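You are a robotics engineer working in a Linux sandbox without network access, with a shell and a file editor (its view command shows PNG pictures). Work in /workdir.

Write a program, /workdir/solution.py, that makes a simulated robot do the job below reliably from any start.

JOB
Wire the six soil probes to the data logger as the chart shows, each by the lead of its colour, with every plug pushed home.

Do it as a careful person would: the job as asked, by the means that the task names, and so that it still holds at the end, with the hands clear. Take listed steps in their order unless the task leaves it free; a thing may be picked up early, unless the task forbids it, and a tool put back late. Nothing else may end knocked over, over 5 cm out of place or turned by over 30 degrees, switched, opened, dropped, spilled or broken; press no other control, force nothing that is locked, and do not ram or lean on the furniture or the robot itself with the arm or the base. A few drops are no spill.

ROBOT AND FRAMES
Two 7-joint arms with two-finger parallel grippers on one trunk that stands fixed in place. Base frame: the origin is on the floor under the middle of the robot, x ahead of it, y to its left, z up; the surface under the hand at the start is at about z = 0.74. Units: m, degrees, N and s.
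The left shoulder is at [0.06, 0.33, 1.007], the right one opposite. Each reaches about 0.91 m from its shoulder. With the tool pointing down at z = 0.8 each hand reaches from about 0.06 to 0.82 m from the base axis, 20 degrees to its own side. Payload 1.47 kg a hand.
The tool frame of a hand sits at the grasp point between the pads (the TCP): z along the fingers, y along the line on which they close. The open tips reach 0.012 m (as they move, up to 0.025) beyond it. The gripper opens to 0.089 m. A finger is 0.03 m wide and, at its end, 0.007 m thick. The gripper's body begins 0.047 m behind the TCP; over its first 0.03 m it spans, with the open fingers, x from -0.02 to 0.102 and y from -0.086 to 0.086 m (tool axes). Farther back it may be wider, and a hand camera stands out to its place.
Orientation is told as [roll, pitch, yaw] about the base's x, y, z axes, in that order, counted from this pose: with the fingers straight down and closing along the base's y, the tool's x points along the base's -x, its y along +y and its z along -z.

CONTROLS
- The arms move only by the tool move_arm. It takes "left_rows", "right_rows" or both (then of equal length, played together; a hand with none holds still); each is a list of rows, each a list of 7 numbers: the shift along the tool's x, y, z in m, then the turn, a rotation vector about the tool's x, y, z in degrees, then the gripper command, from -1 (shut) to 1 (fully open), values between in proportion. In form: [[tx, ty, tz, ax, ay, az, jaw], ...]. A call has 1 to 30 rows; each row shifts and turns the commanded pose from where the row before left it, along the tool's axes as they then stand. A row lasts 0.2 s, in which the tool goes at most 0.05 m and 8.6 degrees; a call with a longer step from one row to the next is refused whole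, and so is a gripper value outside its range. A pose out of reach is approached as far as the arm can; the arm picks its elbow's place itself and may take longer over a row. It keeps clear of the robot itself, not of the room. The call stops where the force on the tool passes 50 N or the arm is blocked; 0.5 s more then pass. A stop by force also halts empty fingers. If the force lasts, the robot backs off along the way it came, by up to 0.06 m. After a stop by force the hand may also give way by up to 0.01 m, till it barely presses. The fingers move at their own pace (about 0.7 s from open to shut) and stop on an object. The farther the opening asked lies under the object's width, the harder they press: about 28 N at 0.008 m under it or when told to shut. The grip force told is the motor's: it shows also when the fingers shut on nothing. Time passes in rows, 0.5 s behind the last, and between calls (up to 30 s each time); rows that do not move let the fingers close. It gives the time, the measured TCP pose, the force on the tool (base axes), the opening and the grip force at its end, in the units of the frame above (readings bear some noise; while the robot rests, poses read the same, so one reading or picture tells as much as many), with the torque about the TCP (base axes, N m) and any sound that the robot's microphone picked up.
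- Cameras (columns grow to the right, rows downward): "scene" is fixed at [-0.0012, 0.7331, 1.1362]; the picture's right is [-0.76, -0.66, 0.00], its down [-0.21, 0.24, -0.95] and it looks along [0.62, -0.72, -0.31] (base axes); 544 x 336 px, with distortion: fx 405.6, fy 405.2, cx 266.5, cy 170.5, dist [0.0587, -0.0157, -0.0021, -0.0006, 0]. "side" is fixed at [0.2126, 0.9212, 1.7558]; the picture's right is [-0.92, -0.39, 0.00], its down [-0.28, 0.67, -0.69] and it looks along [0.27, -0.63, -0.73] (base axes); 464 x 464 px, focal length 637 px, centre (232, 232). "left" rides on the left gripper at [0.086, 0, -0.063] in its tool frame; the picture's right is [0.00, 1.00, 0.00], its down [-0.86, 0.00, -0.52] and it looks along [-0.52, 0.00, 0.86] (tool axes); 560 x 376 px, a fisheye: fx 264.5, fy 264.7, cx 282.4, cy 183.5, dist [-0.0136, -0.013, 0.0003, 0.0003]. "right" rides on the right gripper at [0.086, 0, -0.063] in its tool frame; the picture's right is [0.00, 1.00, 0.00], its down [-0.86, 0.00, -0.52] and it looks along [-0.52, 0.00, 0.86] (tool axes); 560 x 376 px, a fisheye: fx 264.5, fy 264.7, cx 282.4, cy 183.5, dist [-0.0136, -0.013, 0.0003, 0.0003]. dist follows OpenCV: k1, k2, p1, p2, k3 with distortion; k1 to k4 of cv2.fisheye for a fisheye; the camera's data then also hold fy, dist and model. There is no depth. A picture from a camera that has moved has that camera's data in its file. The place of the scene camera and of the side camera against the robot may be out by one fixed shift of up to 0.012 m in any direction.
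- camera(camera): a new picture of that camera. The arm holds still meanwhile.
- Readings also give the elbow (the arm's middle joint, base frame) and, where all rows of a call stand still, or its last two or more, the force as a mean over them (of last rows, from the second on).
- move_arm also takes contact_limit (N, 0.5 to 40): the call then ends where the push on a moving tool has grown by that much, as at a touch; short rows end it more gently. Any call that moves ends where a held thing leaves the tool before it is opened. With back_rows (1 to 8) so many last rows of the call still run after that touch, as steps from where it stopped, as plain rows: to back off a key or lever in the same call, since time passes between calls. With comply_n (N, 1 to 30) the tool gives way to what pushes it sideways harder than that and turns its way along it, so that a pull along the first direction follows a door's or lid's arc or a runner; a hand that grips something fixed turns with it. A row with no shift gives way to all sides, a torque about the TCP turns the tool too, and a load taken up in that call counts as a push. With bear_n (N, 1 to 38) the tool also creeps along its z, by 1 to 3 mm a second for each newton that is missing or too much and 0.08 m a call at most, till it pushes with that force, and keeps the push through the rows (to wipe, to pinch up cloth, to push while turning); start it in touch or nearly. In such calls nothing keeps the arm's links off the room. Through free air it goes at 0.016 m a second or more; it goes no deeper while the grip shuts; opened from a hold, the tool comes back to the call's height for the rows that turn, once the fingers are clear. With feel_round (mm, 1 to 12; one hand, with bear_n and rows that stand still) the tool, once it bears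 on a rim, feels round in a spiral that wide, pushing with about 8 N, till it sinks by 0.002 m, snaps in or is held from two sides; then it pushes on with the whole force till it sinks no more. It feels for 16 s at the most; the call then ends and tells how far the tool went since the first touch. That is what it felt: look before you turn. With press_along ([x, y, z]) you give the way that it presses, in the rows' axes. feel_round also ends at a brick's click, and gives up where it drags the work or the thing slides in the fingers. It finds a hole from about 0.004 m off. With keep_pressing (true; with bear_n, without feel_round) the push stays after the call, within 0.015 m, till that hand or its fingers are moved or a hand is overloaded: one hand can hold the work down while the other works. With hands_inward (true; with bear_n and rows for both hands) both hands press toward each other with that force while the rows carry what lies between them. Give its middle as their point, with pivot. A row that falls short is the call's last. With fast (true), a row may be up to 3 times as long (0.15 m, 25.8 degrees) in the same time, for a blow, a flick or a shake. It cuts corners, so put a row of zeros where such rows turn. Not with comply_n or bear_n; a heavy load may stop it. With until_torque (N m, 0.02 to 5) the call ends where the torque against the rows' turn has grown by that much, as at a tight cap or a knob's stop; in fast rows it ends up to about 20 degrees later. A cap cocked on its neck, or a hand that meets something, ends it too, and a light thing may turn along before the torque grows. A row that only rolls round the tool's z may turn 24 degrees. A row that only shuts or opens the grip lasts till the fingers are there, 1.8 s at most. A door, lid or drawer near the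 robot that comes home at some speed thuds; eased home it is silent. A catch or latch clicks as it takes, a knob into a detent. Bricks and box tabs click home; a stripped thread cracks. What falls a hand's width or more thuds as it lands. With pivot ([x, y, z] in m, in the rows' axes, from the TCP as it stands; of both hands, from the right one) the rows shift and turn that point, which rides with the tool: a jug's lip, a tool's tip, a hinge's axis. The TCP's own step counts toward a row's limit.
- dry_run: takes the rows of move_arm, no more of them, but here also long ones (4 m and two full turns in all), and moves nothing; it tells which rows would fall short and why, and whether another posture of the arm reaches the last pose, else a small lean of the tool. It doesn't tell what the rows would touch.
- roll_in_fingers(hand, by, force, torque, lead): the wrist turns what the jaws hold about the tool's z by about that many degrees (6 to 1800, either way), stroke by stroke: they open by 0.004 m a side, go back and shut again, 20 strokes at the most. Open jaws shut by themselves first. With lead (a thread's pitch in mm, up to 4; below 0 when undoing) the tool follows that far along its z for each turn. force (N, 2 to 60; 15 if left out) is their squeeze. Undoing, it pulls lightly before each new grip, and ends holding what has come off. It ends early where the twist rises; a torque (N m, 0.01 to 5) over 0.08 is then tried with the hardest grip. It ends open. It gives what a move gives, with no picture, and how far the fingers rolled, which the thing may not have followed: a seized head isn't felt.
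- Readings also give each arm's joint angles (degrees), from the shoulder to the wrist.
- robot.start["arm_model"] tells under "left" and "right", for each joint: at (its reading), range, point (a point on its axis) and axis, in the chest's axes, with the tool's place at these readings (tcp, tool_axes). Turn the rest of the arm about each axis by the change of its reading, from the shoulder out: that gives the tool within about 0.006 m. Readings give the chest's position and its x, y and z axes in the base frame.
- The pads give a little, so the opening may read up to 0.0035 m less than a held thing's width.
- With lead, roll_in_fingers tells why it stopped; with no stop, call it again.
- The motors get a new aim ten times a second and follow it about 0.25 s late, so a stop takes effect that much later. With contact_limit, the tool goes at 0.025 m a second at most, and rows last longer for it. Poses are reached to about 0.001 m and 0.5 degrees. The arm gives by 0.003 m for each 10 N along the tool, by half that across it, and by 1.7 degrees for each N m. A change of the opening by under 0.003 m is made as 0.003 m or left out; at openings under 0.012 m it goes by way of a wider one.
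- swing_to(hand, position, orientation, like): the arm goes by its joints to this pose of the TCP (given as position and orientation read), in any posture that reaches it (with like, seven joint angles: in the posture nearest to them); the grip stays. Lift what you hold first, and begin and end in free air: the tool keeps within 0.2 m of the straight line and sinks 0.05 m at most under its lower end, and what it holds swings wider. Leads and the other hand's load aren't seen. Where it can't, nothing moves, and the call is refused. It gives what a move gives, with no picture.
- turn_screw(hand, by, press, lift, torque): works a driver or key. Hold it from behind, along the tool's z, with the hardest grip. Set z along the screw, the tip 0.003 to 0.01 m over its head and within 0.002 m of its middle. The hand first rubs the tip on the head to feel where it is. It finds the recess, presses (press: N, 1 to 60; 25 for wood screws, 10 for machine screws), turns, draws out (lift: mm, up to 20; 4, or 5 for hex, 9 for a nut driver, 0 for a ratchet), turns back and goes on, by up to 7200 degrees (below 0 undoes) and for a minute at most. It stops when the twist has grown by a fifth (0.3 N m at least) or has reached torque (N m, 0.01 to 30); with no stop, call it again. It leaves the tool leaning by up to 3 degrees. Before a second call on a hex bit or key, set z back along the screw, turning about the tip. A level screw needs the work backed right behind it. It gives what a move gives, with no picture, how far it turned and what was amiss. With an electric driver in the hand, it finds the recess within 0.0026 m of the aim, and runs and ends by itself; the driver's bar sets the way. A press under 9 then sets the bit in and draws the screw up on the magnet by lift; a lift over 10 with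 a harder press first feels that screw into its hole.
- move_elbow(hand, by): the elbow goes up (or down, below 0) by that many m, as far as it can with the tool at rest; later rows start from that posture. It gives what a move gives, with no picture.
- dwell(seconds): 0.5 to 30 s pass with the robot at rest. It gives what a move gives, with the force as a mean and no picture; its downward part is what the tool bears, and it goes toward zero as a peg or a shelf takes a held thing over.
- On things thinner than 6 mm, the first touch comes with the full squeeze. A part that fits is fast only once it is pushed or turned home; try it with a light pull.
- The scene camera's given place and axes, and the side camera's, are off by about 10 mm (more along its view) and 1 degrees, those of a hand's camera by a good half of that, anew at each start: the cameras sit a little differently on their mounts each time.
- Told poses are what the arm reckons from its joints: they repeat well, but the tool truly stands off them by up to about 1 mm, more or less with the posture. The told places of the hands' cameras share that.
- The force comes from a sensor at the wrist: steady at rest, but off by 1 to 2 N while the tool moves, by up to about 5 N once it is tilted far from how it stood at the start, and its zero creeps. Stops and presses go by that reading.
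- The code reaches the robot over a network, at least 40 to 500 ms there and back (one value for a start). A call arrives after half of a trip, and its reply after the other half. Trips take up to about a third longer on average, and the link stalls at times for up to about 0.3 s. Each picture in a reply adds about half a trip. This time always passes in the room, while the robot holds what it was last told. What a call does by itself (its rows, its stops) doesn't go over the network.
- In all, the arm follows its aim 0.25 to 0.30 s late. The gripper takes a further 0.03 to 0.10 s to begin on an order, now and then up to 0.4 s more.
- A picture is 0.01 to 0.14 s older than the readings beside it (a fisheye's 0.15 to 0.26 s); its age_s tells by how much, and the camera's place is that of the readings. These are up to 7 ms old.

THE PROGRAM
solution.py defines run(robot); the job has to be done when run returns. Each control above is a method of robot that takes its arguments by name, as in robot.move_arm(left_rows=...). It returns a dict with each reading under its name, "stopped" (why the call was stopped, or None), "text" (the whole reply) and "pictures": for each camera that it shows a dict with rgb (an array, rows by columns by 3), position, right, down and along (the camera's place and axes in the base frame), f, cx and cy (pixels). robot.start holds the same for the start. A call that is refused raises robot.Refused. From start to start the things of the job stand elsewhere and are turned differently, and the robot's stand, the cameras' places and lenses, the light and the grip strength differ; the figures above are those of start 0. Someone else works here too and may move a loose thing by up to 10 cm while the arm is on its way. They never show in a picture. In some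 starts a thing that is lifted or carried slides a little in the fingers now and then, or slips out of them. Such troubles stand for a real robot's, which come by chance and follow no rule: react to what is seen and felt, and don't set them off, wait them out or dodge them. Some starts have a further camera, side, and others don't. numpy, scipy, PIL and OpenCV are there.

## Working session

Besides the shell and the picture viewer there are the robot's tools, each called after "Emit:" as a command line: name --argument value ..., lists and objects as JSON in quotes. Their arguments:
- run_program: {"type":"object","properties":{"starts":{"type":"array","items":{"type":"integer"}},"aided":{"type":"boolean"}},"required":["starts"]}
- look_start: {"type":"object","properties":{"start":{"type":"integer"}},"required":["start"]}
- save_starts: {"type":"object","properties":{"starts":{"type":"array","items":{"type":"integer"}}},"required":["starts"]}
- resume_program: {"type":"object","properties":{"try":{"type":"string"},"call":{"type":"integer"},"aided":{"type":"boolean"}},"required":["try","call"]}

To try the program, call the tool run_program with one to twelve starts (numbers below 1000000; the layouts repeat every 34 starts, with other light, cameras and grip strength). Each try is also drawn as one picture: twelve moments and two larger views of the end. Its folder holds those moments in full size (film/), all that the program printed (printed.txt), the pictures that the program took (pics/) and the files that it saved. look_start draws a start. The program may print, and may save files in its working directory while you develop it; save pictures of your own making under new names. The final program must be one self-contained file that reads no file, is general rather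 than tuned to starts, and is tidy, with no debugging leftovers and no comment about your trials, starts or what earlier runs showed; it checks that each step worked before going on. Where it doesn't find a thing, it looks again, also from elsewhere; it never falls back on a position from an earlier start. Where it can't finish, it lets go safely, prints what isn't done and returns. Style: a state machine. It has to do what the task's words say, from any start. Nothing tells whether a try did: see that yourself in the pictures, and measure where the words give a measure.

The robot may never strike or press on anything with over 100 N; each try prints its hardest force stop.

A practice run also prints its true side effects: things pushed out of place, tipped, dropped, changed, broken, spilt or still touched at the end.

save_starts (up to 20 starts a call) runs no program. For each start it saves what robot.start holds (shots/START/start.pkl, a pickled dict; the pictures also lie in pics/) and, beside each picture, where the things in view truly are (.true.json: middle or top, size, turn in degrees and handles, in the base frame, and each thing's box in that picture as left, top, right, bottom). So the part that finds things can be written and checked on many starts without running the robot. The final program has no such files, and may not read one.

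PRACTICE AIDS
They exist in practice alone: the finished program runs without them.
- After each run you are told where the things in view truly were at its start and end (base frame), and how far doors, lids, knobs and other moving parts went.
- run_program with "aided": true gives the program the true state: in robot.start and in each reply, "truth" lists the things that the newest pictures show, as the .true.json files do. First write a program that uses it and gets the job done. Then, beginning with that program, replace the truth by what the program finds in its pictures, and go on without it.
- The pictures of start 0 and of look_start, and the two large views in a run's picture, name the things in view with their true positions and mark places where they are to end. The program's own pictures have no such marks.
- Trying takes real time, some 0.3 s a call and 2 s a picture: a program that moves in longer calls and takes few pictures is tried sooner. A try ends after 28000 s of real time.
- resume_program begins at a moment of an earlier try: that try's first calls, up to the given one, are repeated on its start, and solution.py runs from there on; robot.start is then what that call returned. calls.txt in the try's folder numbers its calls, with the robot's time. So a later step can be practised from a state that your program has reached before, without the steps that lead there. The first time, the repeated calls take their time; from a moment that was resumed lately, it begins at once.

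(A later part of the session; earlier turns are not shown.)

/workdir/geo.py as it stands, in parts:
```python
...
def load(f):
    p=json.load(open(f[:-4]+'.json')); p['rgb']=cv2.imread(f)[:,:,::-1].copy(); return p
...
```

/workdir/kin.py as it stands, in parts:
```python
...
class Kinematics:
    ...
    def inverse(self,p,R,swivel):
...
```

```bash
cd /workdir && cat geo.py xb.py cam.py sock.py
```

```text
import numpy as np, json, cv2, pickle
from scipy.spatial.transform import Rotation as Rot
R0=np.diag([-1.,1,-1])
def rpy(r,p,y): return Rot.from_euler('xyz',[r,p,y],degrees=True).as_matrix()@R0
def load(f):
    p=json.load(open(f[:-4]+'.json')); p['rgb']=cv2.imread(f)[:,:,::-1].copy(); return p
def ray(p,uv):
    uv=np.asarray(uv,float).reshape(-1,1,2)
    K=np.array([[p['f'],0,p['cx']],[0,p.get('fy',p['f']),p['cy']],[0,0,1]])
    if p.get('model')=='fisheye': n=cv2.fisheye.undistortPoints(uv,K,np.array(p['dist'],float))
    else: n=cv2.undistortPoints(uv,K,np.array(p.get('dist',[0]*5),float))
    n=n.reshape(-1,2); d=n[:,:1]*np.array(p['right'])+n[:,1:]*np.array(p['down'])+np.array(p['along'])
    return d/np.linalg.norm(d,axis=1,keepdims=True)
def tri(obs):
    A=np.zeros((3,3)); b=np.zeros(3)
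    for p,uv in obs:
        d=ray(p,uv)[0]; M=np.eye(3)-np.outer(d,d); A+=M; b+=M@np.array(p['position'])
    return np.linalg.solve(A,b)
def onz(p,uv,z):
    d=ray(p,uv); c=np.array(p['position']); return c+d*((z-c[2])/d[:,2:])
class Arm:
    def __init__(s,m,chest=np.array([0,0,1.007])):
        s.at=np.array(m['at']); s.rng=np.array(m['range']); s.pt=np.array(m['point'])+chest; s.ax=np.array(m['axis']); s.ax/=np.linalg.norm(s.ax,axis=1,keepdims=True)
        s.tcp=np.array(m['tcp'])+chest; s.R=np.array(m['tool_axes']).T
    def fk(s,q):
        R=np.eye(3); t=np.zeros(3); P=[];A=[]
        for i in range(7):
            P.append(R@s.pt[i]+t); A.append(R@s.ax[i])
            Ri=cv2.Rodrigues(s.ax[i]*np.radians(q[i]-s.at[i]))[0]
            t=R@(s.pt[i]-Ri@s.pt[i])+t; R=R@Ri
        return R@s.tcp+t,R@s.R,np.array(P),np.array(A)
import numpy as np, time, pickle
from geo import *
class B:
    def __init__(s,robot): s.r=robot; s.last=robot.start; s.jaw={'left':1,'right':1}; s.log=[]
    def pose(s,h): return np.array(s.last[h+'_position']), rpy(*s.last[h+'_orientation'])
    def rows(s,h,p,R,step=0.04,ang=8,start=None):
        p0,Ra=start or s.pose(h); rv=Rot.from_matrix(Ra.T@R).as_rotvec()
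        n=int(max(1,np.ceil(np.linalg.norm(p-p0)/step),np.ceil(np.degrees(np.linalg.norm(rv))/ang)))
        out=[]
        for i in range(n):
            Ri=Ra@Rot.from_rotvec(rv*i/n).as_matrix()
            out.append(list(Ri.T@(p-p0)/n)+list(np.degrees(rv)/n)+[s.jaw[h]])
        return [[float(x) for x in r] for r in out]
    def do(s,h,rows,**k):
        s.last=L=s.r.move_arm(**{h+'_rows':rows},**k)
        print(h[0],L[h+'_position'],L[h+'_orientation'],'q',np.round(L[h+'_joint angles']).astype(int).tolist(),'F',L[h+'_contact_force'],L[h+'_wrist_torque'],'gap',L[h+'_finger_gap'],L[h+'_finger_force'],L['stopped'],L['time_s'])
        for l in L['text'].split('\n'):
            if not l.startswith(('left_','right_','chest','time_s')) and 'joints allow' not in l: print('   >>',l)
        return L
    def go(s,h,p,R,step=0.04,**k): return s.do(h,s.rows(h,np.array(p),R,step),**k)
    def spin(s,h,deg):
        n=int(np.ceil(abs(deg)/23)); return s.do(h,[[0,0,0,0,0,-deg/n,s.jaw[h]]]*n)
    def grip(s,h,gap):
        s.jaw[h]=gap/0.0888*2-1; return s.do(h,[[0,0,0,0,0,0,s.jaw[h]]])
    def cam(s,c):
        r=s.r.camera(camera=c); s.log.append((r,s.last)); return r
    def save(s): pickle.dump(s.log,open('log.pkl','wb'))
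from kin import *
def swing(b,h,p,o,sw):
    k=Kinematics(b.r.start,h); q,ok,P=k.inverse(np.array(p),rpy(*o),np.radians([sw]))
    b.last=L=b.r.swing_to(hand=h,position=list(map(float,p)),orientation=list(o),like=np.degrees(q[0]).tolist())
    print('swing',np.degrees(q[0]).round().tolist(),L[h+'_joint angles'],L[h+'_position'],L['stopped'],L['time_s'])
def swv(b,h):
    k=Kinematics(b.r.start,h); print('   swivel',np.degrees(k.swivel(k.forward(np.radians([b.last[h+'_joint angles']]))[2])).round(1))
import numpy as np, cv2, pickle
from scipy.spatial.transform import Rotation as Rot
class View:
    """A hand camera's picture with its pose; `fix` is the correction of the camera's mount."""
    def __init__(self, pic, fix=None):
        self.rgb=np.asarray(pic['rgb']); self.img=self.rgb.astype(np.float32)
        self.told_R=np.column_stack([pic['right'],pic['down'],pic['along']]); self.told_p=np.array(pic['position'],float)
        self.f=np.array([pic['f'],pic.get('fy',pic['f'])]); self.c=np.array([pic['cx'],pic['cy']]); self.k=np.array(pic['dist'],float)
        self.mount(np.zeros(6) if fix is None else fix)
    def mount(self,fix):
        self.p=self.told_p+self.told_R@fix[:3]; self.R=self.told_R@Rot.from_rotvec(fix[3:]).as_matrix()
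    def _bend(self,t):
        s=t*t; k=self.k; return t*(1+s*(k[0]+s*(k[1]+s*(k[2]+s*k[3]))))
    def pixel(self,P):
        q=(np.asarray(P)-self.p)@self.R; r=np.hypot(q[...,0],q[...,1])+1e-12
        return q[...,:2]*(self._bend(np.arctan2(r,q[...,2]))/r)[...,None]*self.f+self.c
    def ray(self,uv):
        m=(np.asarray(uv,float)-self.c)/self.f; d=np.linalg.norm(m,axis=-1)+1e-12; t=d.copy()
        for _ in range(8): t=t+d-self._bend(t)
        return np.concatenate([m*(np.sin(t)/d)[...,None],np.cos(t)[...,None]],-1)@self.R.T
    def hit(self,uv,o,n):
        d=self.ray(uv); return self.p+d*(((np.asarray(o)-self.p)@n)/(d@n))[...,None]
    def sample(self,P,img=None):
        uv=self.pixel(P).astype(np.float32); return cv2.remap(self.img if img is None else img,uv[...,0],uv[...,1],cv2.INTER_LINEAR)
def grid(o,a,b,ua,ub):
    return np.asarray(o)+ua[None,:,None]*np.asarray(a)+ub[:,None,None]*np.asarray(b)
def views(run):
    out=[]
    for r,last in pickle.load(open(f'runs/{run}/log.pkl','rb')):
        for h,p in r['pictures'].items():
            if h in('left','right'): v=View(p); v.hand=h; v.last=last; out.append(v)
    return out
from cam import *
from scipy.optimize import least_squares
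from scipy.ndimage import maximum_filter
UP=np.array([0,0,1.])
SOCKET_Z=0.786
LAYOUT={'logger':(6,0.045),'planter':(3,0.07)}
def heading(yaw): return np.array([np.cos(yaw),np.sin(yaw),0.])
def ring_match(patch,kind,step):
    n=int(round(0.0105/step)); r=np.hypot(*np.mgrid[-n:n+1,-n:n+1])*step
    edge=lambda a: 1/(1+np.exp((r-a)/0.0007))
    log=np.log(patch+8)
    if kind=='logger':
        img=patch.mean(2); img=img/ (img.mean()+1); t=edge(0.008)-edge(0.0028)
    else:
        img=np.dstack([log[...,0]-log[...,2],0.6*log[...,0]])
        t=np.dstack([edge(0.008)-0.6*edge(0.0025),-0.2*edge(0.008)-0.6*edge(0.0025)])
    m=cv2.matchTemplate(img.astype(np.float32),t.astype(np.float32),cv2.TM_CCOEFF_NORMED)
    return np.pad(np.nan_to_num(m),n)
def ring_candidates(v,kind):
    found=[]
    for x in np.arange(0.50,0.84,0.04):
        if x<v.p[0]+0.08: continue
        P=grid([x,v.p[1],SOCKET_Z],[0,-1,0],-UP,np.arange(-.3,.3,.001),np.arange(-.04,.04,.001))
        m=ring_match(v.sample(P),kind,0.001)
        for i,j in zip(*np.nonzero((m>0.62)&(m==maximum_filter(m,9)))):
            q=v.hit(v.pixel(P[i,j]),SOCKET_Z*UP,UP)
            if abs(q[0]-x)<0.03: found.append((m[i,j],q))
    out=[]
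    for s,q in sorted(found,key=lambda f:-f[0]):
        if all(np.linalg.norm(q-o)>0.008 for _,o in out): out.append((s,q))
    return out
def row_points(box,kind,pitch=None,z=SOCKET_Z):
    n,p=LAYOUT[kind]; p=pitch or p
    return np.array([box[0],box[1],z])+np.outer((np.arange(n)-(n-1)/2)*p,heading(box[2]-np.pi/2))
def find_rows(v,kind):
    c=ring_candidates(v,kind); n,pitch=LAYOUT[kind]; rows=[]
    if len(c)<n: return rows
    S=np.array([s for s,_ in c]); Q=np.array([q for _,q in c])
    for a in Q:
        for b in Q:
            d=b-a; yaw=np.arctan2(d[0],-d[1])
            if abs(np.linalg.norm(d)/(pitch*(n-1))-1)>0.1 or abs(yaw)>0.7: continue
            D=np.linalg.norm((a+np.outer(np.linspace(0,1,n),d))[:,None]-Q,axis=2)
            if D.min(1).max()<0.005: rows.append((S[D.argmin(1)].mean(),np.r_[(a+b)[:2]/2,yaw]))
    return sorted(rows,key=lambda r:-r[0])
def find_ring(v,p,yaw,kind,reach):
    step=0.0004; u=np.arange(-reach-0.011,reach+0.011,step)
    P=grid(p,heading(yaw-np.pi/2),-UP,u,u)
    uv=v.pixel(p); d=p-v.p
    if not(8<uv[0]<v.rgb.shape[1]-8 and 8<uv[1]<v.rgb.shape[0]-8) or d@heading(yaw)<0.4*np.linalg.norm(d) or np.linalg.norm(d)>0.45: return None
    m=ring_match(v.sample(P),kind,step); i,j=np.unravel_index(m.argmax(),m.shape)
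    if m[i,j]<0.7 or m[i-1:i+2,j-1:j+2].min()<=0: return None
    sub=lambda a,b,c:0.5*(a-c)/(a-2*b+c-1e-9)
    q=P[i,j]+sub(*m[i-1:i+2,j])*(P[i+1,j]-P[i,j])+sub(*m[i,j-1:j+2])*(P[i,j+1]-P[i,j])
    return v.pixel(q),m[i,j]
```

```bash
cd /workdir && cat t4.py kin.py t5.py solution.py mont.py
```

```text
from sock import *
import time
np.set_printoptions(precision=4,suppress=True,linewidth=200)
import sys
for run in sys.argv[1:]:
    V=views(run); t=time.time(); L=[];Pl=[]
    for v in V:
        r=find_rows(v,'logger'); L+=[k[1] for k in r[:1]]; r2=find_rows(v,'planter'); Pl+=[k[1] for k in r2]
    lg=np.median(L,0); Pl=np.array(Pl)
    boxes=[np.median(Pl[Pl[:,1]>lg[1]],0),lg,np.median(Pl[Pl[:,1]<lg[1]],0)]; kinds=['planter','logger','planter']
    x=np.r_[np.zeros(12),np.ravel(boxes),[SOCKET_Z]*3,0.07,0.045,0.07]
    def setup(x):
        for v in V: v.mount(x[:6] if v.hand=='left' else x[6:12])
        return [row_points(x[12+3*b:15+3*b],kinds[b],x[24+b],x[21+b]) for b in range(3)]
    for reach in (0.012,0.005,0.003):
        S=setup(x); obs=[]
        for v in V:
            for b in range(3):
                for i,p in enumerate(S[b]):
                    f=find_ring(v,p,x[14+3*b],kinds[b],reach)
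                    if f: obs.append((v,b,i,f[0],f[1]))
        def res(x):
            S=setup(x)
            return np.r_[np.concatenate([(v.pixel(S[b][i])-uv)/0.4 for v,b,i,uv,_ in obs]),x[:12]/np.tile([.005]*3+[.01]*3,2)]
        o=least_squares(res,x,loss='soft_l1',x_scale=0.001); x=o.x; r=o.fun[:-12]*0.4
    print(run,len(obs),'rms',np.sqrt((r**2).mean()),np.abs(r).max(),'score',np.percentile([o[4] for o in obs],[0,10,50]),time.time()-t)
    print(x[:6],x[6:12]); print(x[12:21],x[21:])
    print([ (np.mean([ (v.pixel(setup(x)[b][i])-uv) for v,b,i,uv,_ in obs if v is w],0)).round(1).tolist() for w in V])
    pickle.dump(x,open(f'runs/{run}/x.pkl','wb'))
import numpy as np
from scipy.spatial.transform import Rotation as Rot
def wrap(a): return (a+np.pi)%(2*np.pi)-np.pi
def unit(v): return v/np.linalg.norm(v,axis=-1,keepdims=True)
class Kinematics:
    def __init__(self,start,hand):
        m=start['arm_model'][hand]; chest=np.array(start['chest position'])
        self.side=1 if hand=='left' else -1
        self.at=np.radians(m['at']); self.limits=np.radians(m['range'])
        self.point=np.array(m['point'])+chest; self.axis=unit(np.array(m['axis']))
        self.tcp=np.array(m['tcp'])+chest; self.tool=np.array(m['tool_axes']).T
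    def forward(self,q):
        R=np.tile(np.eye(3),(len(q),1,1)); t=np.zeros((len(q),3)); P=[];A=[]
        for i in range(7):
            P.append(R@self.point[i]+t); A.append(R@self.axis[i])
            R=R@Rot.from_rotvec(np.outer(q[:,i]-self.at[i],self.axis[i])).as_matrix()
            t=P[-1]-R@self.point[i]
        return R@self.tcp+t,R@self.tool,np.stack(P,1),np.stack(A,1)
    def swivel(self,P):
        line=unit(P[:,4]-P[:,0]); out=unit(np.cross([0,0,1],line)); up=np.cross(line,out); e=P[:,3]-P[:,0]
        return np.arctan2(self.side*(e*out).sum(1),(e*up).sum(1))
    def inverse(self,p,R,swivel):
        n=len(swivel); d=p-self.point[0]; az=-self.side*np.arctan2(d[...,1],d[...,0])
        q=np.tile(np.radians([0,35,0,100,0,55,0.]),(n,1)); q[:,0]=az-swivel; q[:,2]=swivel; q[:,4]=-swivel/2
        Rq=self.forward(q)[1]; X=np.broadcast_to(R,Rq.shape)[:,:,0]
        q[:,6]=np.arctan2((X*Rq[:,:,1]).sum(1),(X*Rq[:,:,0]).sum(1))*np.sign(self.axis[6]@self.tool[:,2])
        for _ in range(25):
            t,Rq,P,A=self.forward(q); s=self.swivel(P)
            e=np.column_stack([(p-t)*4,Rot.from_matrix(R@Rq.transpose(0,2,1)).as_rotvec(),wrap(swivel-s)])
            err=np.linalg.norm(e,axis=1)
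            if err.max()<1e-3: break
            J=np.zeros((n,7,7)); J[:,:3]=4*np.cross(A,t[:,None]-P).transpose(0,2,1); J[:,3:6]=A.transpose(0,2,1)
            for i in range(4):
                Q=P.copy(); Q[:,i+1:]+=1e-4*np.cross(A[:,i,None],P[:,i+1:]-P[:,i,None]); J[:,6,i]=wrap(self.swivel(Q)-s)*1e4
            Jt=J.transpose(0,2,1); step=np.linalg.solve(Jt@J+1e-4*np.eye(7),Jt@e[...,None])[...,0]
            q+=step*np.minimum(1,0.5/(np.abs(step).max(1,keepdims=True)+1e-9))
        q=wrap(q); back=q[:,1]<0; q[back,:3]=wrap(q[back,:3]*[1,-1,1]+[np.pi,0,np.pi])
        return q,err<4e-3,P
from cam import *
ims=[]
for st in range(34):
    s=pickle.load(open(f'shots/{st}/start.pkl','rb')); v=View(s['pictures']['right'])
    P=grid([0,0,0.74],[0,-1,0],[-1,0,0],np.arange(-0.7,0.75,.004),np.arange(-1.1,-.15,.004))
    im=v.sample(P); r,g,b=im.transpose(2,0,1)
    m=(r>1.55*g)&(g>1.5*b)&(r>60)
    Q=P[m][:,:2]; rng=np.random.default_rng(0); res=[]
    for ax in (0,1):
        best=(0,)
        for a in np.radians(np.arange(-20,20,.5)):
            n=np.array([np.cos(a+ax*np.pi/2),np.sin(a+ax*np.pi/2)]); d=Q@n
            h,e=np.histogram(d,np.arange(-1,1,.004)); h=np.convolve(h,[1,1,1],'same'); k=h.argmax()
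            if h[k]>best[0]: best=(h[k],np.degrees(a),e[k]+.002)
        res.append(np.round(best,3).tolist())
    a=np.radians(res[1][1]); d=res[1][2]
    print(st,res,'wall y at x=0,.3,.6',[round((d+x*np.sin(a))/np.cos(a),2) for x in(0,.3,.6)],'elbow',s['right_elbow'][:2])
    im[m]=(255,0,255); ims.append(im)
cv2.imwrite('v/a.png',np.vstack([np.hstack([ims[i] for i in r]) for r in ([0,1,3,13],[22,29,30,33])])[:,:,::-1].astype(np.uint8))
import sys; sys.path.insert(0,'/workdir')
from xb import *
import contextlib
def run(robot):
  b=B(robot)
  with contextlib.redirect_stdout(open('out.txt','w')):
    swing(b,'left',[0.33,0.40,1.05],[0,0,40],0)
    for h,s in (('right',-1),('left',1)):
        b.jaw[h]=1
        for p,pi,ya in (([0.46,0.16,0.97],-25,10),([0.46,0.02,0.97],-25,-10),([0.46,0.0,1.0],-50,0),([0.50,0.02,0.89],-15,45),([0.48,0.14,0.89],-10,0),([0.56,0.10,0.93],10,10),([0.52,0.06,0.93],10,75)):
            b.go(h,[p[0],p[1]*s+(0.0 if s<0 else 0.08),p[2]],rpy(0,pi,ya*s)); b.last=robot.dwell(seconds=0.7); b.cam(h)
        if s<0: b.go(h,[0.33,-0.22,1.08],rpy(0,0,-30))
    b.save()
import sys,cv2,numpy as np
# usage: mont.py out cols scale files...
out=sys.argv[1]; cols=int(sys.argv[2]); sc=float(sys.argv[3]); fs=sys.argv[4:]
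ims=[]
for f in fs:
    crop=None
    if ':' in f:
        f,c=f.split(':'); crop=list(map(int,c.split(',')))
    im=cv2.imread(f)
    if crop: im=im[crop[1]:crop[3],crop[0]:crop[2]]
    im=cv2.resize(im,None,fx=sc,fy=sc,interpolation=cv2.INTER_CUBIC if sc>=1 else cv2.INTER_AREA)
    cv2.putText(im,f[-28:],(3,12),0,0.4,(0,255,255),1)
    ims.append(im)
h=max(i.shape[0] for i in ims); w=max(i.shape[1] for i in ims)
rows=(len(ims)+cols-1)//cols
M=np.zeros((rows*h,cols*w,3),np.uint8)
for k,i in enumerate(ims):
    r,c=divmod(k,cols); M[r*h:r*h+i.shape[0],c*w:c*w+i.shape[1]]=i
cv2.imwrite(out,M)
```

View /workdir/start0/pics/000_side.png

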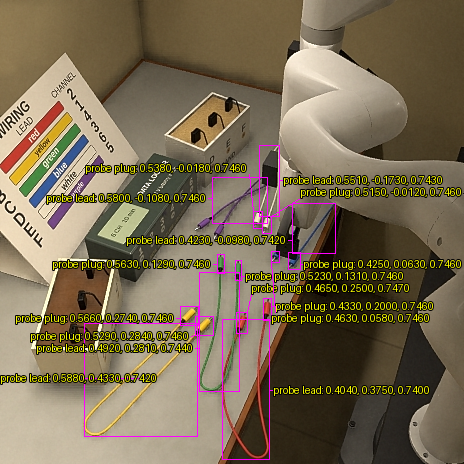

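```bash
cd /workdir && ls runs runs/012_start20 runs/012_start20/pics && python mont.py v/a.png 3 0.9 $(ls runs/012_start20/pics/*left.png runs/012_start20/pics/*right.png | sort | tail -12)
```

```text
runs:
003_start0
004_start0
005_start0
005_start15
005_start29
006_start0
006_start15
006_start29
007_start0
008_start0
009_start0
010_start0
011_start0
012_start14
012_start16
012_start2
012_start20
012_start32
012_start33
012_start36
012_start9

runs/012_start20:
calls.txt
film
film.png
log.pkl
out.txt
pics
printed.txt
solution.py

runs/012_start20/pics:
000_left.json
000_left.png
000_right.json
000_right.png
000_scene.json
000_scene.png
000_side.json
000_side.png
005_right.json
005_right.png
008_right.json
008_right.png
012_right.json
012_right.png
016_right.json
016_right.png
019_right.json
019_right.png
023_right.json
023_right.png
027_right.json
027_right.png
032_left.json
032_left.png
035_left.json
035_left.png
039_left.json
039_left.png
042_left.json
042_left.png
046_left.json
046_left.png
049_left.json
049_left.png
053_left.json
053_left.png
```

View /workdir/v/a.png

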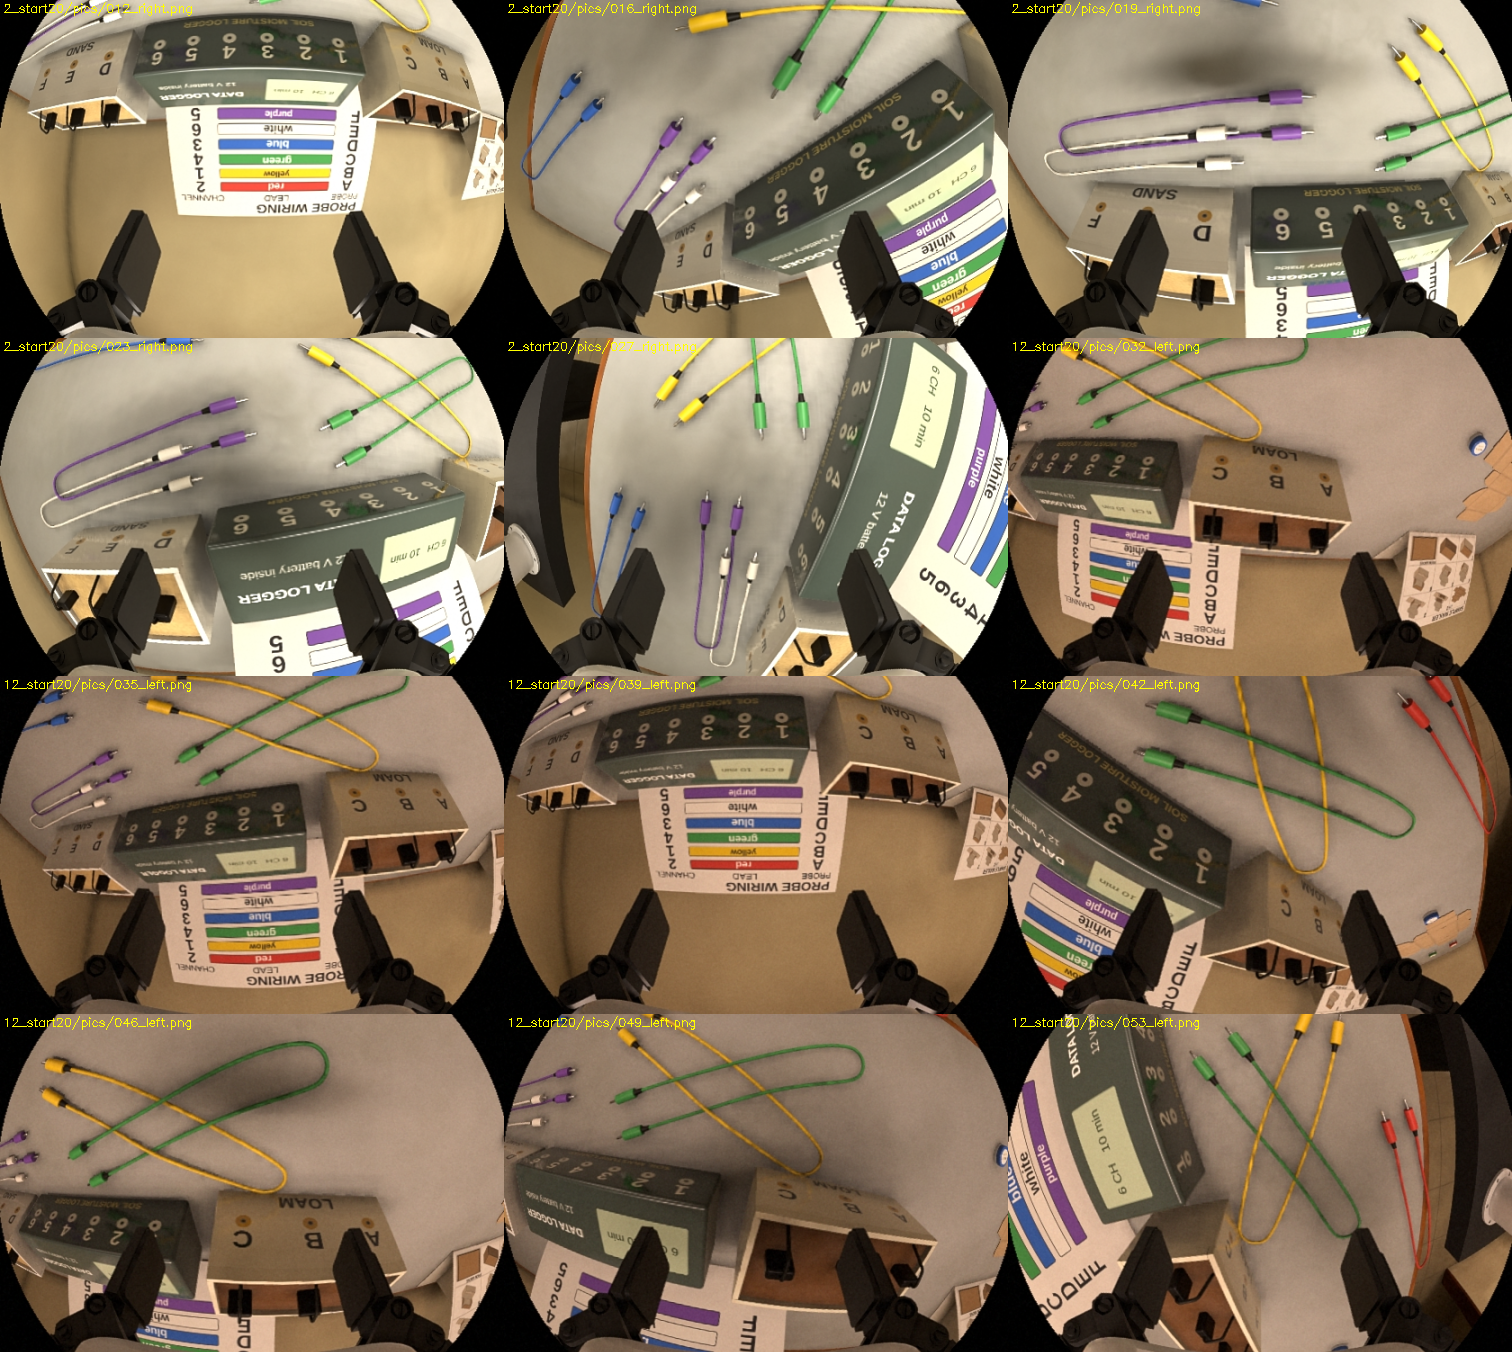

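```bash
cd /workdir && cat runs/007_start0/solution.py; cut -c1-220 runs/007_start0/printed.txt | head -30; python -c "
import pickle,numpy as np
s=pickle.load(open('shots/0/start.pkl','rb'))
np.set_printoptions(precision=3,suppress=True)
for k,v in s['arm_model']['left'].items(): print(k,np.array(v).tolist())
print(s['arm_model']['right']['range'])
print([k for k in s])
for i in range(0,34,3):
    s=pickle.load(open(f'shots/{i}/start.pkl','rb')); print(i,s['left_position'],s['left_joint angles'],s['right_position'],s['right_joint angles'])
"; ls runs/00[789]_start0/pics/*.png runs/01[01]_start0/pics/*.png | tr '\n' ' '
```

```text
import sys; sys.path.insert(0,'/workdir')
from xb import *
def run(robot):
    b=B(robot); h='left'
    b.go('right',[0.35,-0.25,1.05],rpy(0,0,-20))
    swing(b,h,[0.529,0.284,0.90],[0,0,-103],-55); swv(b,h)
    b.grip(h,0.022)
    b.go(h,[0.5295,0.285,0.775],rpy(0,0,257)); swv(b,h)
    b.go(h,[0.5295,0.285,0.745],rpy(0,0,257),step=0.002,contact_limit=6)
    p,R=b.pose(h)
    b.go(h,p+[0,0,0.0015],R)
    b.grip(h,0.0); b.cam(h)
    p,R=b.pose(h); dz=p[2]-0.7465
    b.go(h,p+[0,0,0.06],R); swv(b,h)
    S=np.array([0.6731,0.3749,0.785+dz]); a=np.array([np.cos(.3558),np.sin(.3558),0]); R=rpy(0,0,20.4)
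    b.go(h,S-0.07*a,R); swv(b,h); robot.dwell(seconds=.5); b.cam(h)
    b.go(h,S-0.04*a,R); robot.dwell(seconds=.5); b.cam(h); b.cam('scene')
    b.go(h,S-0.032*a,R)
    for i in range(14):
        L=b.do(h,[[-0.002,0,0,0,0,0,-1]]+[[0,0,0,0,0,0,-1]]*2); F=np.array(L[h+'_contact_force']); print('      d',round((b.pose(h)[0]-S)@a,4),'push',round(-F@a,1))
        if i%3==0: b.cam(h)
        if -F@a>25: break
    b.cam(h)
    b.grip(h,0.022); b.cam(h)
    b.go(h,b.pose(h)[0]+[0,0,0.04],R); b.cam(h); b.cam('scene')
    b.save()
r [0.349, -0.2502, 1.0504] [0.0, -0.1, -19.9] q [20, -36, -4, 135, -2, 81, -142] F [0.0, -0.1, -0.2] [0.0, 0.01, -0.01] gap 0.0888 0.3 None 1.9
swing [82.0, 51.0, -93.0, 119.0, 54.0, 75.0, 45.0] [82.5, 48.8, -92.2, 118.9, 52.0, 73.0, 45.6] [0.5295, 0.2839, 0.9006] None 6.7
   swivel [-52.5]
l [0.5295, 0.2842, 0.9006] [0.1, -0.1, -103.0] q [82, 49, -92, 119, 52, 73, 46] F [-0.1, 0.1, 0.0] [-0.01, -0.01, 0.0] gap 0.0216 0.0 None 8.4
l [0.528, 0.2849, 0.7737] [-0.1, 0.0, -103.1] q [74, 55, -74, 123, 65, 60, 40] F [-0.1, 0.6, 0.1] [-0.07, -0.02, 0.01] gap 0.0216 0.1 None 10.1
   swivel [-51.7]
l [0.5296, 0.2851, 0.7689] [-0.1, 0.1, -103.0] q [73, 55, -73, 123, 66, 59, 40] F [-0.5, 0.1, 1.7] [0.0, 0.03, -0.01] gap 0.0216 0.5 stopped in row 6 (left hand): the force on the tool changed by as much as was asked; th
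   >> stopped in row 6 (left hand): the force on the tool changed by as much as was asked; the commanded pose now lies on the row's line, as far along as the tool got
l [0.5291, 0.2846, 0.7697] [-0.1, 0.2, -103.1] q [74, 55, -73, 123, 65, 59, 40] F [-0.2, 0.5, 0.3] [-0.07, -0.02, 0.0] gap 0.0216 0.2 None 13.2
l [0.5292, 0.2847, 0.7699] [0.0, 0.2, -103.0] q [74, 55, -73, 123, 65, 59, 40] F [0.1, 0.3, 0.2] [-0.05, 0.0, 0.0] gap 0.0127 28.1 None 14.4
l [0.5289, 0.2852, 0.8294] [0.0, 0.2, -103.0] q [78, 51, -82, 122, 58, 65, 43] F [0.3, 0.4, -0.4] [-0.05, 0.04, 0.0] gap 0.0127 28.6 None 16.1
   swivel [-51.5]
l [0.6076, 0.3501, 0.8085] [-0.4, 0.0, 20.2] q [58, 69, -82, 104, 72, 78, 158] F [0.1, 0.5, -0.1] [-0.07, 0.02, 0.0] gap 0.0127 27.8 None 20.2
   swivel [-68.2]
l [0.6349, 0.3622, 0.8085] [0.3, 0.0, 20.6] q [52, 70, -80, 96, 71, 78, 160] F [0.3, 0.1, -0.3] [0.01, 0.04, 0.0] gap 0.0127 28.0 None 23.2
l [0.644, 0.3627, 0.8088] [0.4, -0.1, 20.6] q [50, 70, -80, 94, 70, 79, 160] F [0.1, 0.4, -0.4] [-0.05, 0.02, 0.0] gap 0.0127 28.1 None 26.4
l [0.6459, 0.3632, 0.8087] [0.3, -0.1, 20.6] q [50, 70, -79, 94, 70, 79, 161] F [-0.1, 0.3, -0.1] [-0.04, -0.01, 0.0] gap 0.0127 27.4 None 27.9
      d -0.0296 push -0.0
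l [0.6469, 0.364, 0.8087] [0.3, -0.1, 20.6] q [50, 70, -79, 93, 70, 79, 161] F [0.0, 0.5, -0.4] [-0.08, 0.0, 0.0] gap 0.0127 27.9 None 29.8
      d -0.0284 push -0.2
l [0.649, 0.3647, 0.8086] [0.3, -0.1, 20.6] q [49, 70, -79, 93, 70, 79, 161] F [0.0, 0.1, -0.1] [-0.02, -0.02, -0.01] gap 0.0127 27.4 None 31.2
      d -0.0261 push -0.0
l [0.6507, 0.3655, 0.8085] [0.3, 0.0, 20.5] q [49, 70, -79, 92, 70, 79, 161] F [-0.5, -1.2, -0.4] [-0.08, 0.07, -0.04] gap 0.0127 27.6 None 32.7
      d -0.0243 push 0.9
l [0.6518, 0.3659, 0.8086] [0.3, 0.1, 20.6] q [48, 71, -79, 92, 70, 79, 161] F [-3.0, -1.5, 0.2] [-0.17, 0.08, -0.04] gap 0.0127 28.0 None 34.6
      d -0.0231 push 3.3
l [0.6543, 0.3673, 0.8084] [-0.2, 0.1, 20.6] q [48, 70, -79, 91, 70, 79, 161] F [-2.1, -1.2, -0.1] [-0.06, 0.03, -0.02] gap 0.0127 28.1 None 36.1
      d -0.0203 push 2.4
l [0.6554, 0.3674, 0.8086] [-0.2, 0.2, 20.6] q [47, 70, -79, 91, 70, 79, 161] F [-4.5, -1.1, 0.3] [-0.01, 0.07, 0.01] gap 0.0127 27.9 None 37.6
      d -0.0192 push 4.6
at [66.2, -44.64, -37.17, 126.44, -25.06, 91.65, -142.9]
range [[-175.0, 175.0], [-116.0, 118.0], [-175.0, 175.0], [-3.0, 181.0], [-175.0, 175.0], [-95.0, 178.0], [-175.0, 175.0]]
point [[0.06, 0.33, 0.0], [0.06, 0.33, 0.0], [-0.0231, 0.5184, 0.2085], [0.018, 0.5039, 0.2379], [0.3093, 0.3248, 0.3175], [0.3093, 0.3248, 0.3175], [0.3698, 0.2789, 0.2205]]
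axis [[0.0, 0.0, -1.0], [0.915, 0.4036, 0.0], [0.2835, -0.6428, -0.7116], [0.5556, 0.7149, -0.4245], [-0.7972, 0.6031, -0.0278], [0.6033, 0.7975, -0.0012], [0.0015, 0.0003, 1.0]]
slides [False, False, False, False, False, False, False]
tcp [0.3695, 0.2789, 0.0707]
tool_axes [[-1.0, 0.0001, 0.0015], [0.0001, 1.0, -0.0003], [-0.0015, -0.0003, -1.0]]
[[-175.0, 175.0], [-116.0, 118.0], [-175.0, 175.0], [-3.0, 181.0], [-175.0, 175.0], [-95.0, 178.0], [-175.0, 175.0]]
['stopped', 'text', 'time_s', 'left_position', 'left_orientation', 'left_contact_force', 'left_wrist_torque', 'left_finger_gap', 'left_finger_force', 'left_joint angles', 'left_elbow', 'right_position', 'right_orientation', 'right_contact_force', 'right_wrist_torque', 'right_finger_gap', 'right_finger_force', 'right_joint angles', 'right_elbow', 'chest position', 'chest axes', 'pictures', 'arm_model']
0 [0.3696, 0.2789, 1.0778] [66.2, -44.6, -37.2, 126.4, -25.1, 91.7, -142.9] [0.4566, -0.0763, 1.0377] [28.5, -1.7, 4.1, 107.3, 0.2, 74.4, -147.5]
3 [0.407, 0.221, 1.0682] [65.2, -29.6, -36.8, 121.7, -17.3, 83.2, -145.5] [0.4386, -0.1483, 1.0285] [83.3, -19.0, -50.5, 118.4, -15.1, 74.4, -141.4]
6 [0.3698, 0.1291, 1.0915] [63.6, -23.5, -24.1, 117.2, -9.4, 84.5, -137.8] [0.4344, -0.1591, 1.0605] [83.4, -21.9, -49.1, 114.9, -16.7, 80.3, -140.7]
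9 [0.3506, 0.1751, 1.1041] [66.3, -33.1, -26.7, 120.6, -14.3, 89.5, -136.6] [0.3683, -0.1325, 1.1086] [57.9, -22.6, -19.6, 114.4, -7.4, 87.1, -139.9]
12 [0.4258, 0.1822, 1.0318] [39.0, -17.0, -14.9, 123.0, -4.5, 73.4, -153.9] [0.4371, -0.1521, 1.0393] [83.2, -20.1, -49.9, 117.3, -15.7, 76.5, -141.1]
15 [0.3684, 0.1325, 1.0739] [61.2, -24.1, -22.8, 120.8, -9.2, 81.7, -138.5] [0.4357, -0.1554, 1.0431] [82.9, -20.9, -49.4, 117.2, -16.3, 77.2, -140.7]
18 [0.3371, 0.1999, 1.124] [66.9, -37.7, -26.6, 119.6, -15.9, 94.8, -136.0] [0.3815, -0.0905, 1.084] [47.3, -15.2, -9.0, 113.3, -2.5, 81.7, -141.1]
21 [0.4003, 0.232, 1.0583] [45.3, -27.0, -23.2, 125.3, -10.4, 79.9, -153.8] [0.3797, -0.0952, 1.1044] [47.8, -15.6, -9.7, 110.3, -2.6, 85.2, -141.3]
24 [0.4048, 0.2243, 1.032] [48.9, -26.2, -26.2, 128.6, -11.6, 75.4, -152.1] [0.454, -0.0878, 1.0435] [26.5, -3.3, 4.9, 108.0, 0.3, 75.3, -148.7]
27 [0.4509, 0.2853, 1.0249] [87.7, -45.3, -59.7, 121.5, -37.9, 86.3, -139.9] [0.4253, -0.1821, 1.0284] [66.0, -21.3, -37.7, 123.3, -13.4, 74.3, -146.1]
30 [0.4589, 0.274, 1.0986] [96.0, -44.4, -57.7, 107.6, -36.8, 97.9, -138.4] [0.4955, -0.0753, 1.1098] [16.3, 6.2, 15.3, 86.3, -1.7, 87.7, -148.6]
33 [0.4077, 0.3446, 1.032] [-60.6, -39.0, 43.9, 129.3, 26.3, 81.8, 152.1] [0.4606, -0.0456, 1.119] [25.0, 3.8, 10.9, 87.6, -0.7, 88.8, -144.1]
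runs/007_start0/pics/000_left.png runs/007_start0/pics/000_right.png runs/007_start0/pics/000_scene.png runs/007_start0/pics/000_side.png runs/007_start0/pics/010_left.png runs/007_start0/pics/015_left.png runs/007_start0/pics/018_left.png runs/007_start0/pics/019_scene.png runs/007_start0/pics/022_left.png runs/007_start0/pics/027_left.png runs/007_start0/pics/032_left.png runs/007_start0/pics/036_left.png runs/007_start0/pics/041_left.png runs/007_start0/pics/044_left.png runs/007_start0/pics/046_left.png runs/007_start0/pics/048_left.png runs/007_start0/pics/049_scene.png runs/008_start0/pics/000_left.png runs/008_start0/pics/000_right.png runs/008_start0/pics/000_scene.png runs/008_start0/pics/000_side.png runs/008_start0/pics/010_left.png runs/008_start0/pics/015_left.png runs/008_start0/pics/018_left.png runs/008_start0/pics/038_left.png runs/008_start0/pics/041_left.png runs/008_start0/pics/044_left.png runs/008_start0/pics/045_scene.png runs/008_start0/pics/053_left.png runs/008_start0/pics/058_left.png runs/008_start0/pics/062_left.png runs/008_start0/pics/082_left.png runs/008_start0/pics/084_left.png runs/008_start0/pics/088_left.png runs/008_start0/pics/089_scene.png runs/010_start0/pics/082_scene.png 
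```

```bash
cd /workdir && P=runs/007_start0/pics; python mont.py v/a.png 4 1.5 $P/010_left.png:160,90,400,376 $P/015_left.png:160,90,400,376 $P/018_left.png:160,90,400,376 $P/044_left.png:160,90,400,376 $P/046_left.png:160,90,400,376 $P/048_left.png:160,90,400,376 runs/008_start0/pics/058_left.png:160,90,400,376 runs/008_start0/pics/088_left.png:160,90,400,376
```

```text
(no output)
```

View /workdir/v/a.png

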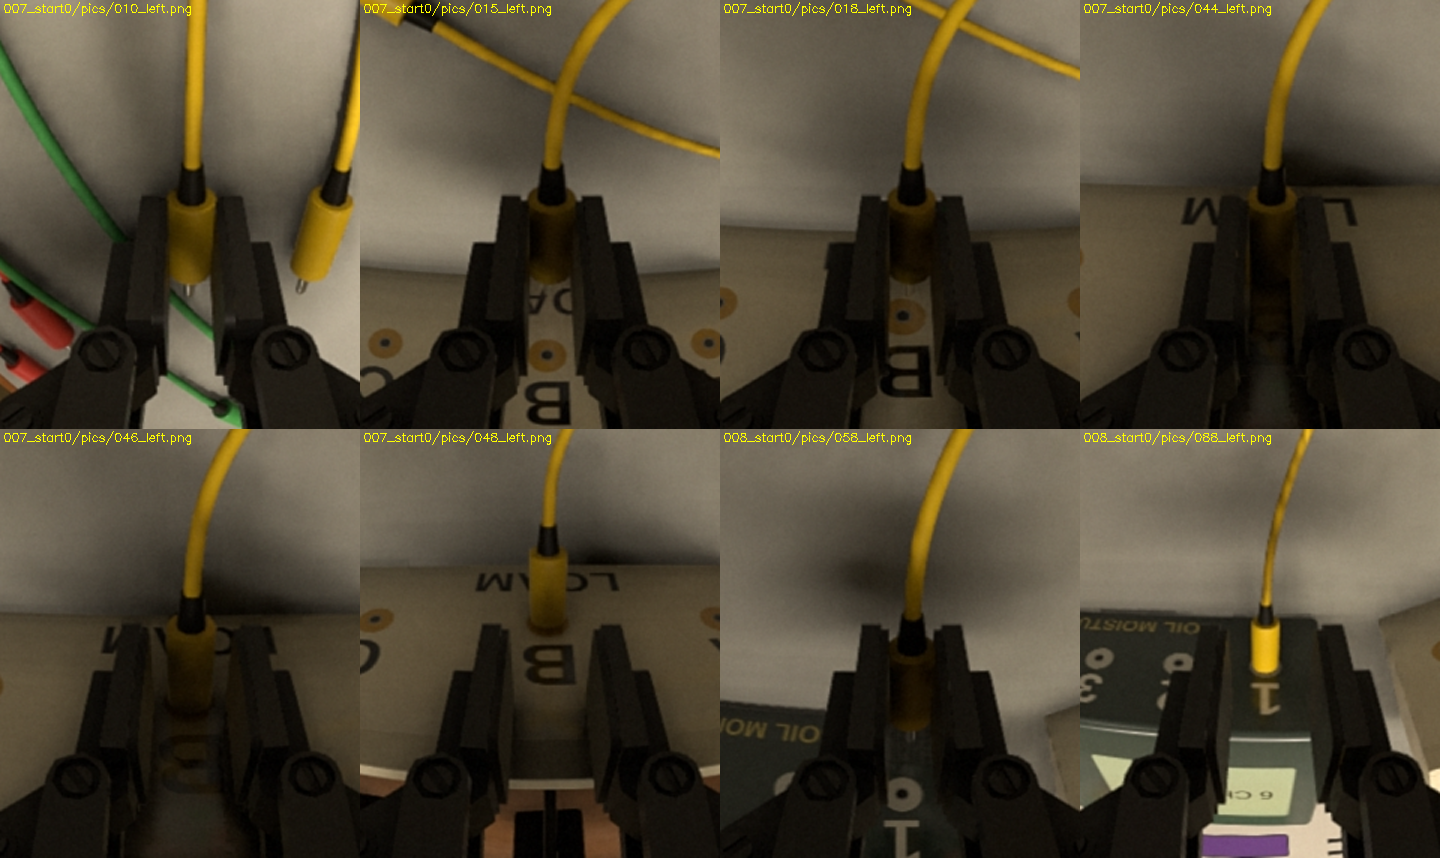

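```bash
cd /workdir && cat > t10.py <<'E'
from kin import *; from geo import rpy; import pickle
s=pickle.load(open('shots/0/start.pkl','rb')); k=Kinematics(s,'left')
for p in ([0.33,0.1,0.77],[0.35,0.3,0.77],[0.35,0.3,0.95],[0.5,0.1,0.77],[0.5,0.1,0.95],[0.65,0.4,0.805],[0.69,0.1,0.805],[0.66,0.0,0.805],[0.66,0.0,0.9]):
    for sw in (-55,-25,25):
        q,ok,P=k.inverse(np.array(p),rpy(0,0,0),np.radians([sw]))
        print(p,sw,ok[0],np.degrees(q[0]).round().astype(int).tolist(),'elbow',P[0,3].round(2),'wrist',P[0,4].round(2))
E
python t10.py; python mont.py v/a.png 2 1.3 runs/007_start0/pics/019_scene.png runs/007_start0/film.png:0,0,700,420
```

```text
[0.33, 0.1, 0.77] -55 True [131, 55, -86, 146, 72, 59, 171] elbow [-0.06  0.11  1.17] wrist [0.26 0.09 1.02]
[0.33, 0.1, 0.77] -25 True [126, 25, -79, 150, 47, 35, -174] elbow [0.02 0.19 1.27] wrist [0.25 0.11 1.02]
[0.33, 0.1, 0.77] 25 True [-45, 25, 79, 150, -47, 35, -105] elbow [0.19 0.39 1.27] wrist [0.31 0.17 1.02]
[0.35, 0.3, 0.77] -55 True [110, 55, -92, 159, 74, 59, 136] elbow [0.03 0.09 1.18] wrist [0.3  0.25 1.02]
[0.35, 0.3, 0.77] -25 True [116, 25, -100, 162, 50, 33, 151] elbow [0.05 0.2  1.28] wrist [0.28 0.26 1.02]
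[0.35, 0.3, 0.77] 25 True [-104, 25, 100, 162, -50, 33, -139] elbow [0.08 0.46 1.28] wrist [0.29 0.35 1.02]
[0.35, 0.3, 0.95] -55 True [124, 58, -131, 148, 40, 81, 148] elbow [-0.04  0.12  1.19] wrist [0.29 0.26 1.2 ]
[0.35, 0.3, 0.95] -25 True [152, 41, -151, 150, 20, 68, 167] elbow [-0.07  0.23  1.26] wrist [0.28 0.28 1.2 ]
[0.35, 0.3, 0.95] 25 True [-140, 41, 151, 150, -20, 68, -155] elbow [-0.04  0.45  1.26] wrist [0.28 0.33 1.2 ]
[0.5, 0.1, 0.77] -55 True [92, 59, -73, 117, 67, 63, 165] elbow [0.1  0.07 1.15] wrist [0.43 0.08 1.02]
[0.5, 0.1, 0.77] -25 True [75, 34, -48, 120, 39, 42, -179] elbow [0.15 0.15 1.23] wrist [0.42 0.1  1.02]
[0.5, 0.1, 0.77] 25 True [-19, 34, 48, 120, -39, 42, -126] elbow [0.26 0.36 1.23] wrist [0.46 0.16 1.02]
[0.5, 0.1, 0.95] -55 True [100, 49, -94, 109, 50, 81, 173] elbow [0.07 0.11 1.2 ] wrist [0.42 0.09 1.2 ]
[0.5, 0.1, 0.95] -25 True [98, 23, -79, 112, 25, 66, -171] elbow [0.09 0.2  1.27] wrist [0.43 0.11 1.2 ]
[0.5, 0.1, 0.95] 25 True [-43, 23, 79, 112, -25, 66, -134] elbow [0.19 0.38 1.27] wrist [0.45 0.15 1.2 ]
[0.65, 0.4, 0.805] -55 True [42, 61, -69, 92, 60, 70, 140] elbow [0.29 0.19 1.13] wrist [0.59 0.35 1.05]
[0.65, 0.4, 0.805] -25 True [25, 42, -39, 95, 31, 54, 154] elbow [0.28 0.27 1.2 ] wrist [0.58 0.37 1.05]
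[0.65, 0.4, 0.805] 25 True [-38, 42, 39, 95, -31, 54, -168] elbow [0.26 0.44 1.2 ] wrist [0.58 0.42 1.05]
[0.69, 0.1, 0.805] -55 True [52, 68, -62, 66, 57, 76, 176] elbow [0.27 0.14 1.09] wrist [0.61 0.09 1.05]
[0.69, 0.1, 0.805] -25 True [39, 55, -31, 68, 28, 64, -173] elbow [0.28 0.18 1.14] wrist [0.61 0.11 1.05]
[0.69, 0.1, 0.805] 25 True [1, 55, 31, 68, -28, 64, -147] elbow [0.32 0.3  1.14] wrist [0.63 0.14 1.05]
[0.66, 0.0, 0.805] -55 True [57, 70, -61, 59, 57, 77, -173] elbow [0.25 0.12 1.08] wrist [0.58 0.01 1.05]
[0.66, 0.0, 0.805] -25 True [45, 58, -30, 62, 27, 67, -163] elbow [0.27 0.15 1.12] wrist [0.59 0.02 1.05]
[0.66, 0.0, 0.805] 25 True [12, 58, 30, 62, -27, 67, -139] elbow [0.32 0.25 1.12] wrist [0.6  0.05 1.05]
[0.66, 0.0, 0.9] -55 True [54, 64, -63, 51, 53, 88, -170] elbow [0.26 0.14 1.11] wrist [0.59 0.01 1.15]
[0.66, 0.0, 0.9] -25 True [44, 53, -31, 53, 25, 79, -161] elbow [0.27 0.17 1.15] wrist [0.59 0.02 1.15]
[0.66, 0.0, 0.9] 25 True [14, 53, 31, 53, -25, 79, -141] elbow [0.31 0.24 1.15] wrist [0.6  0.05 1.15]
```

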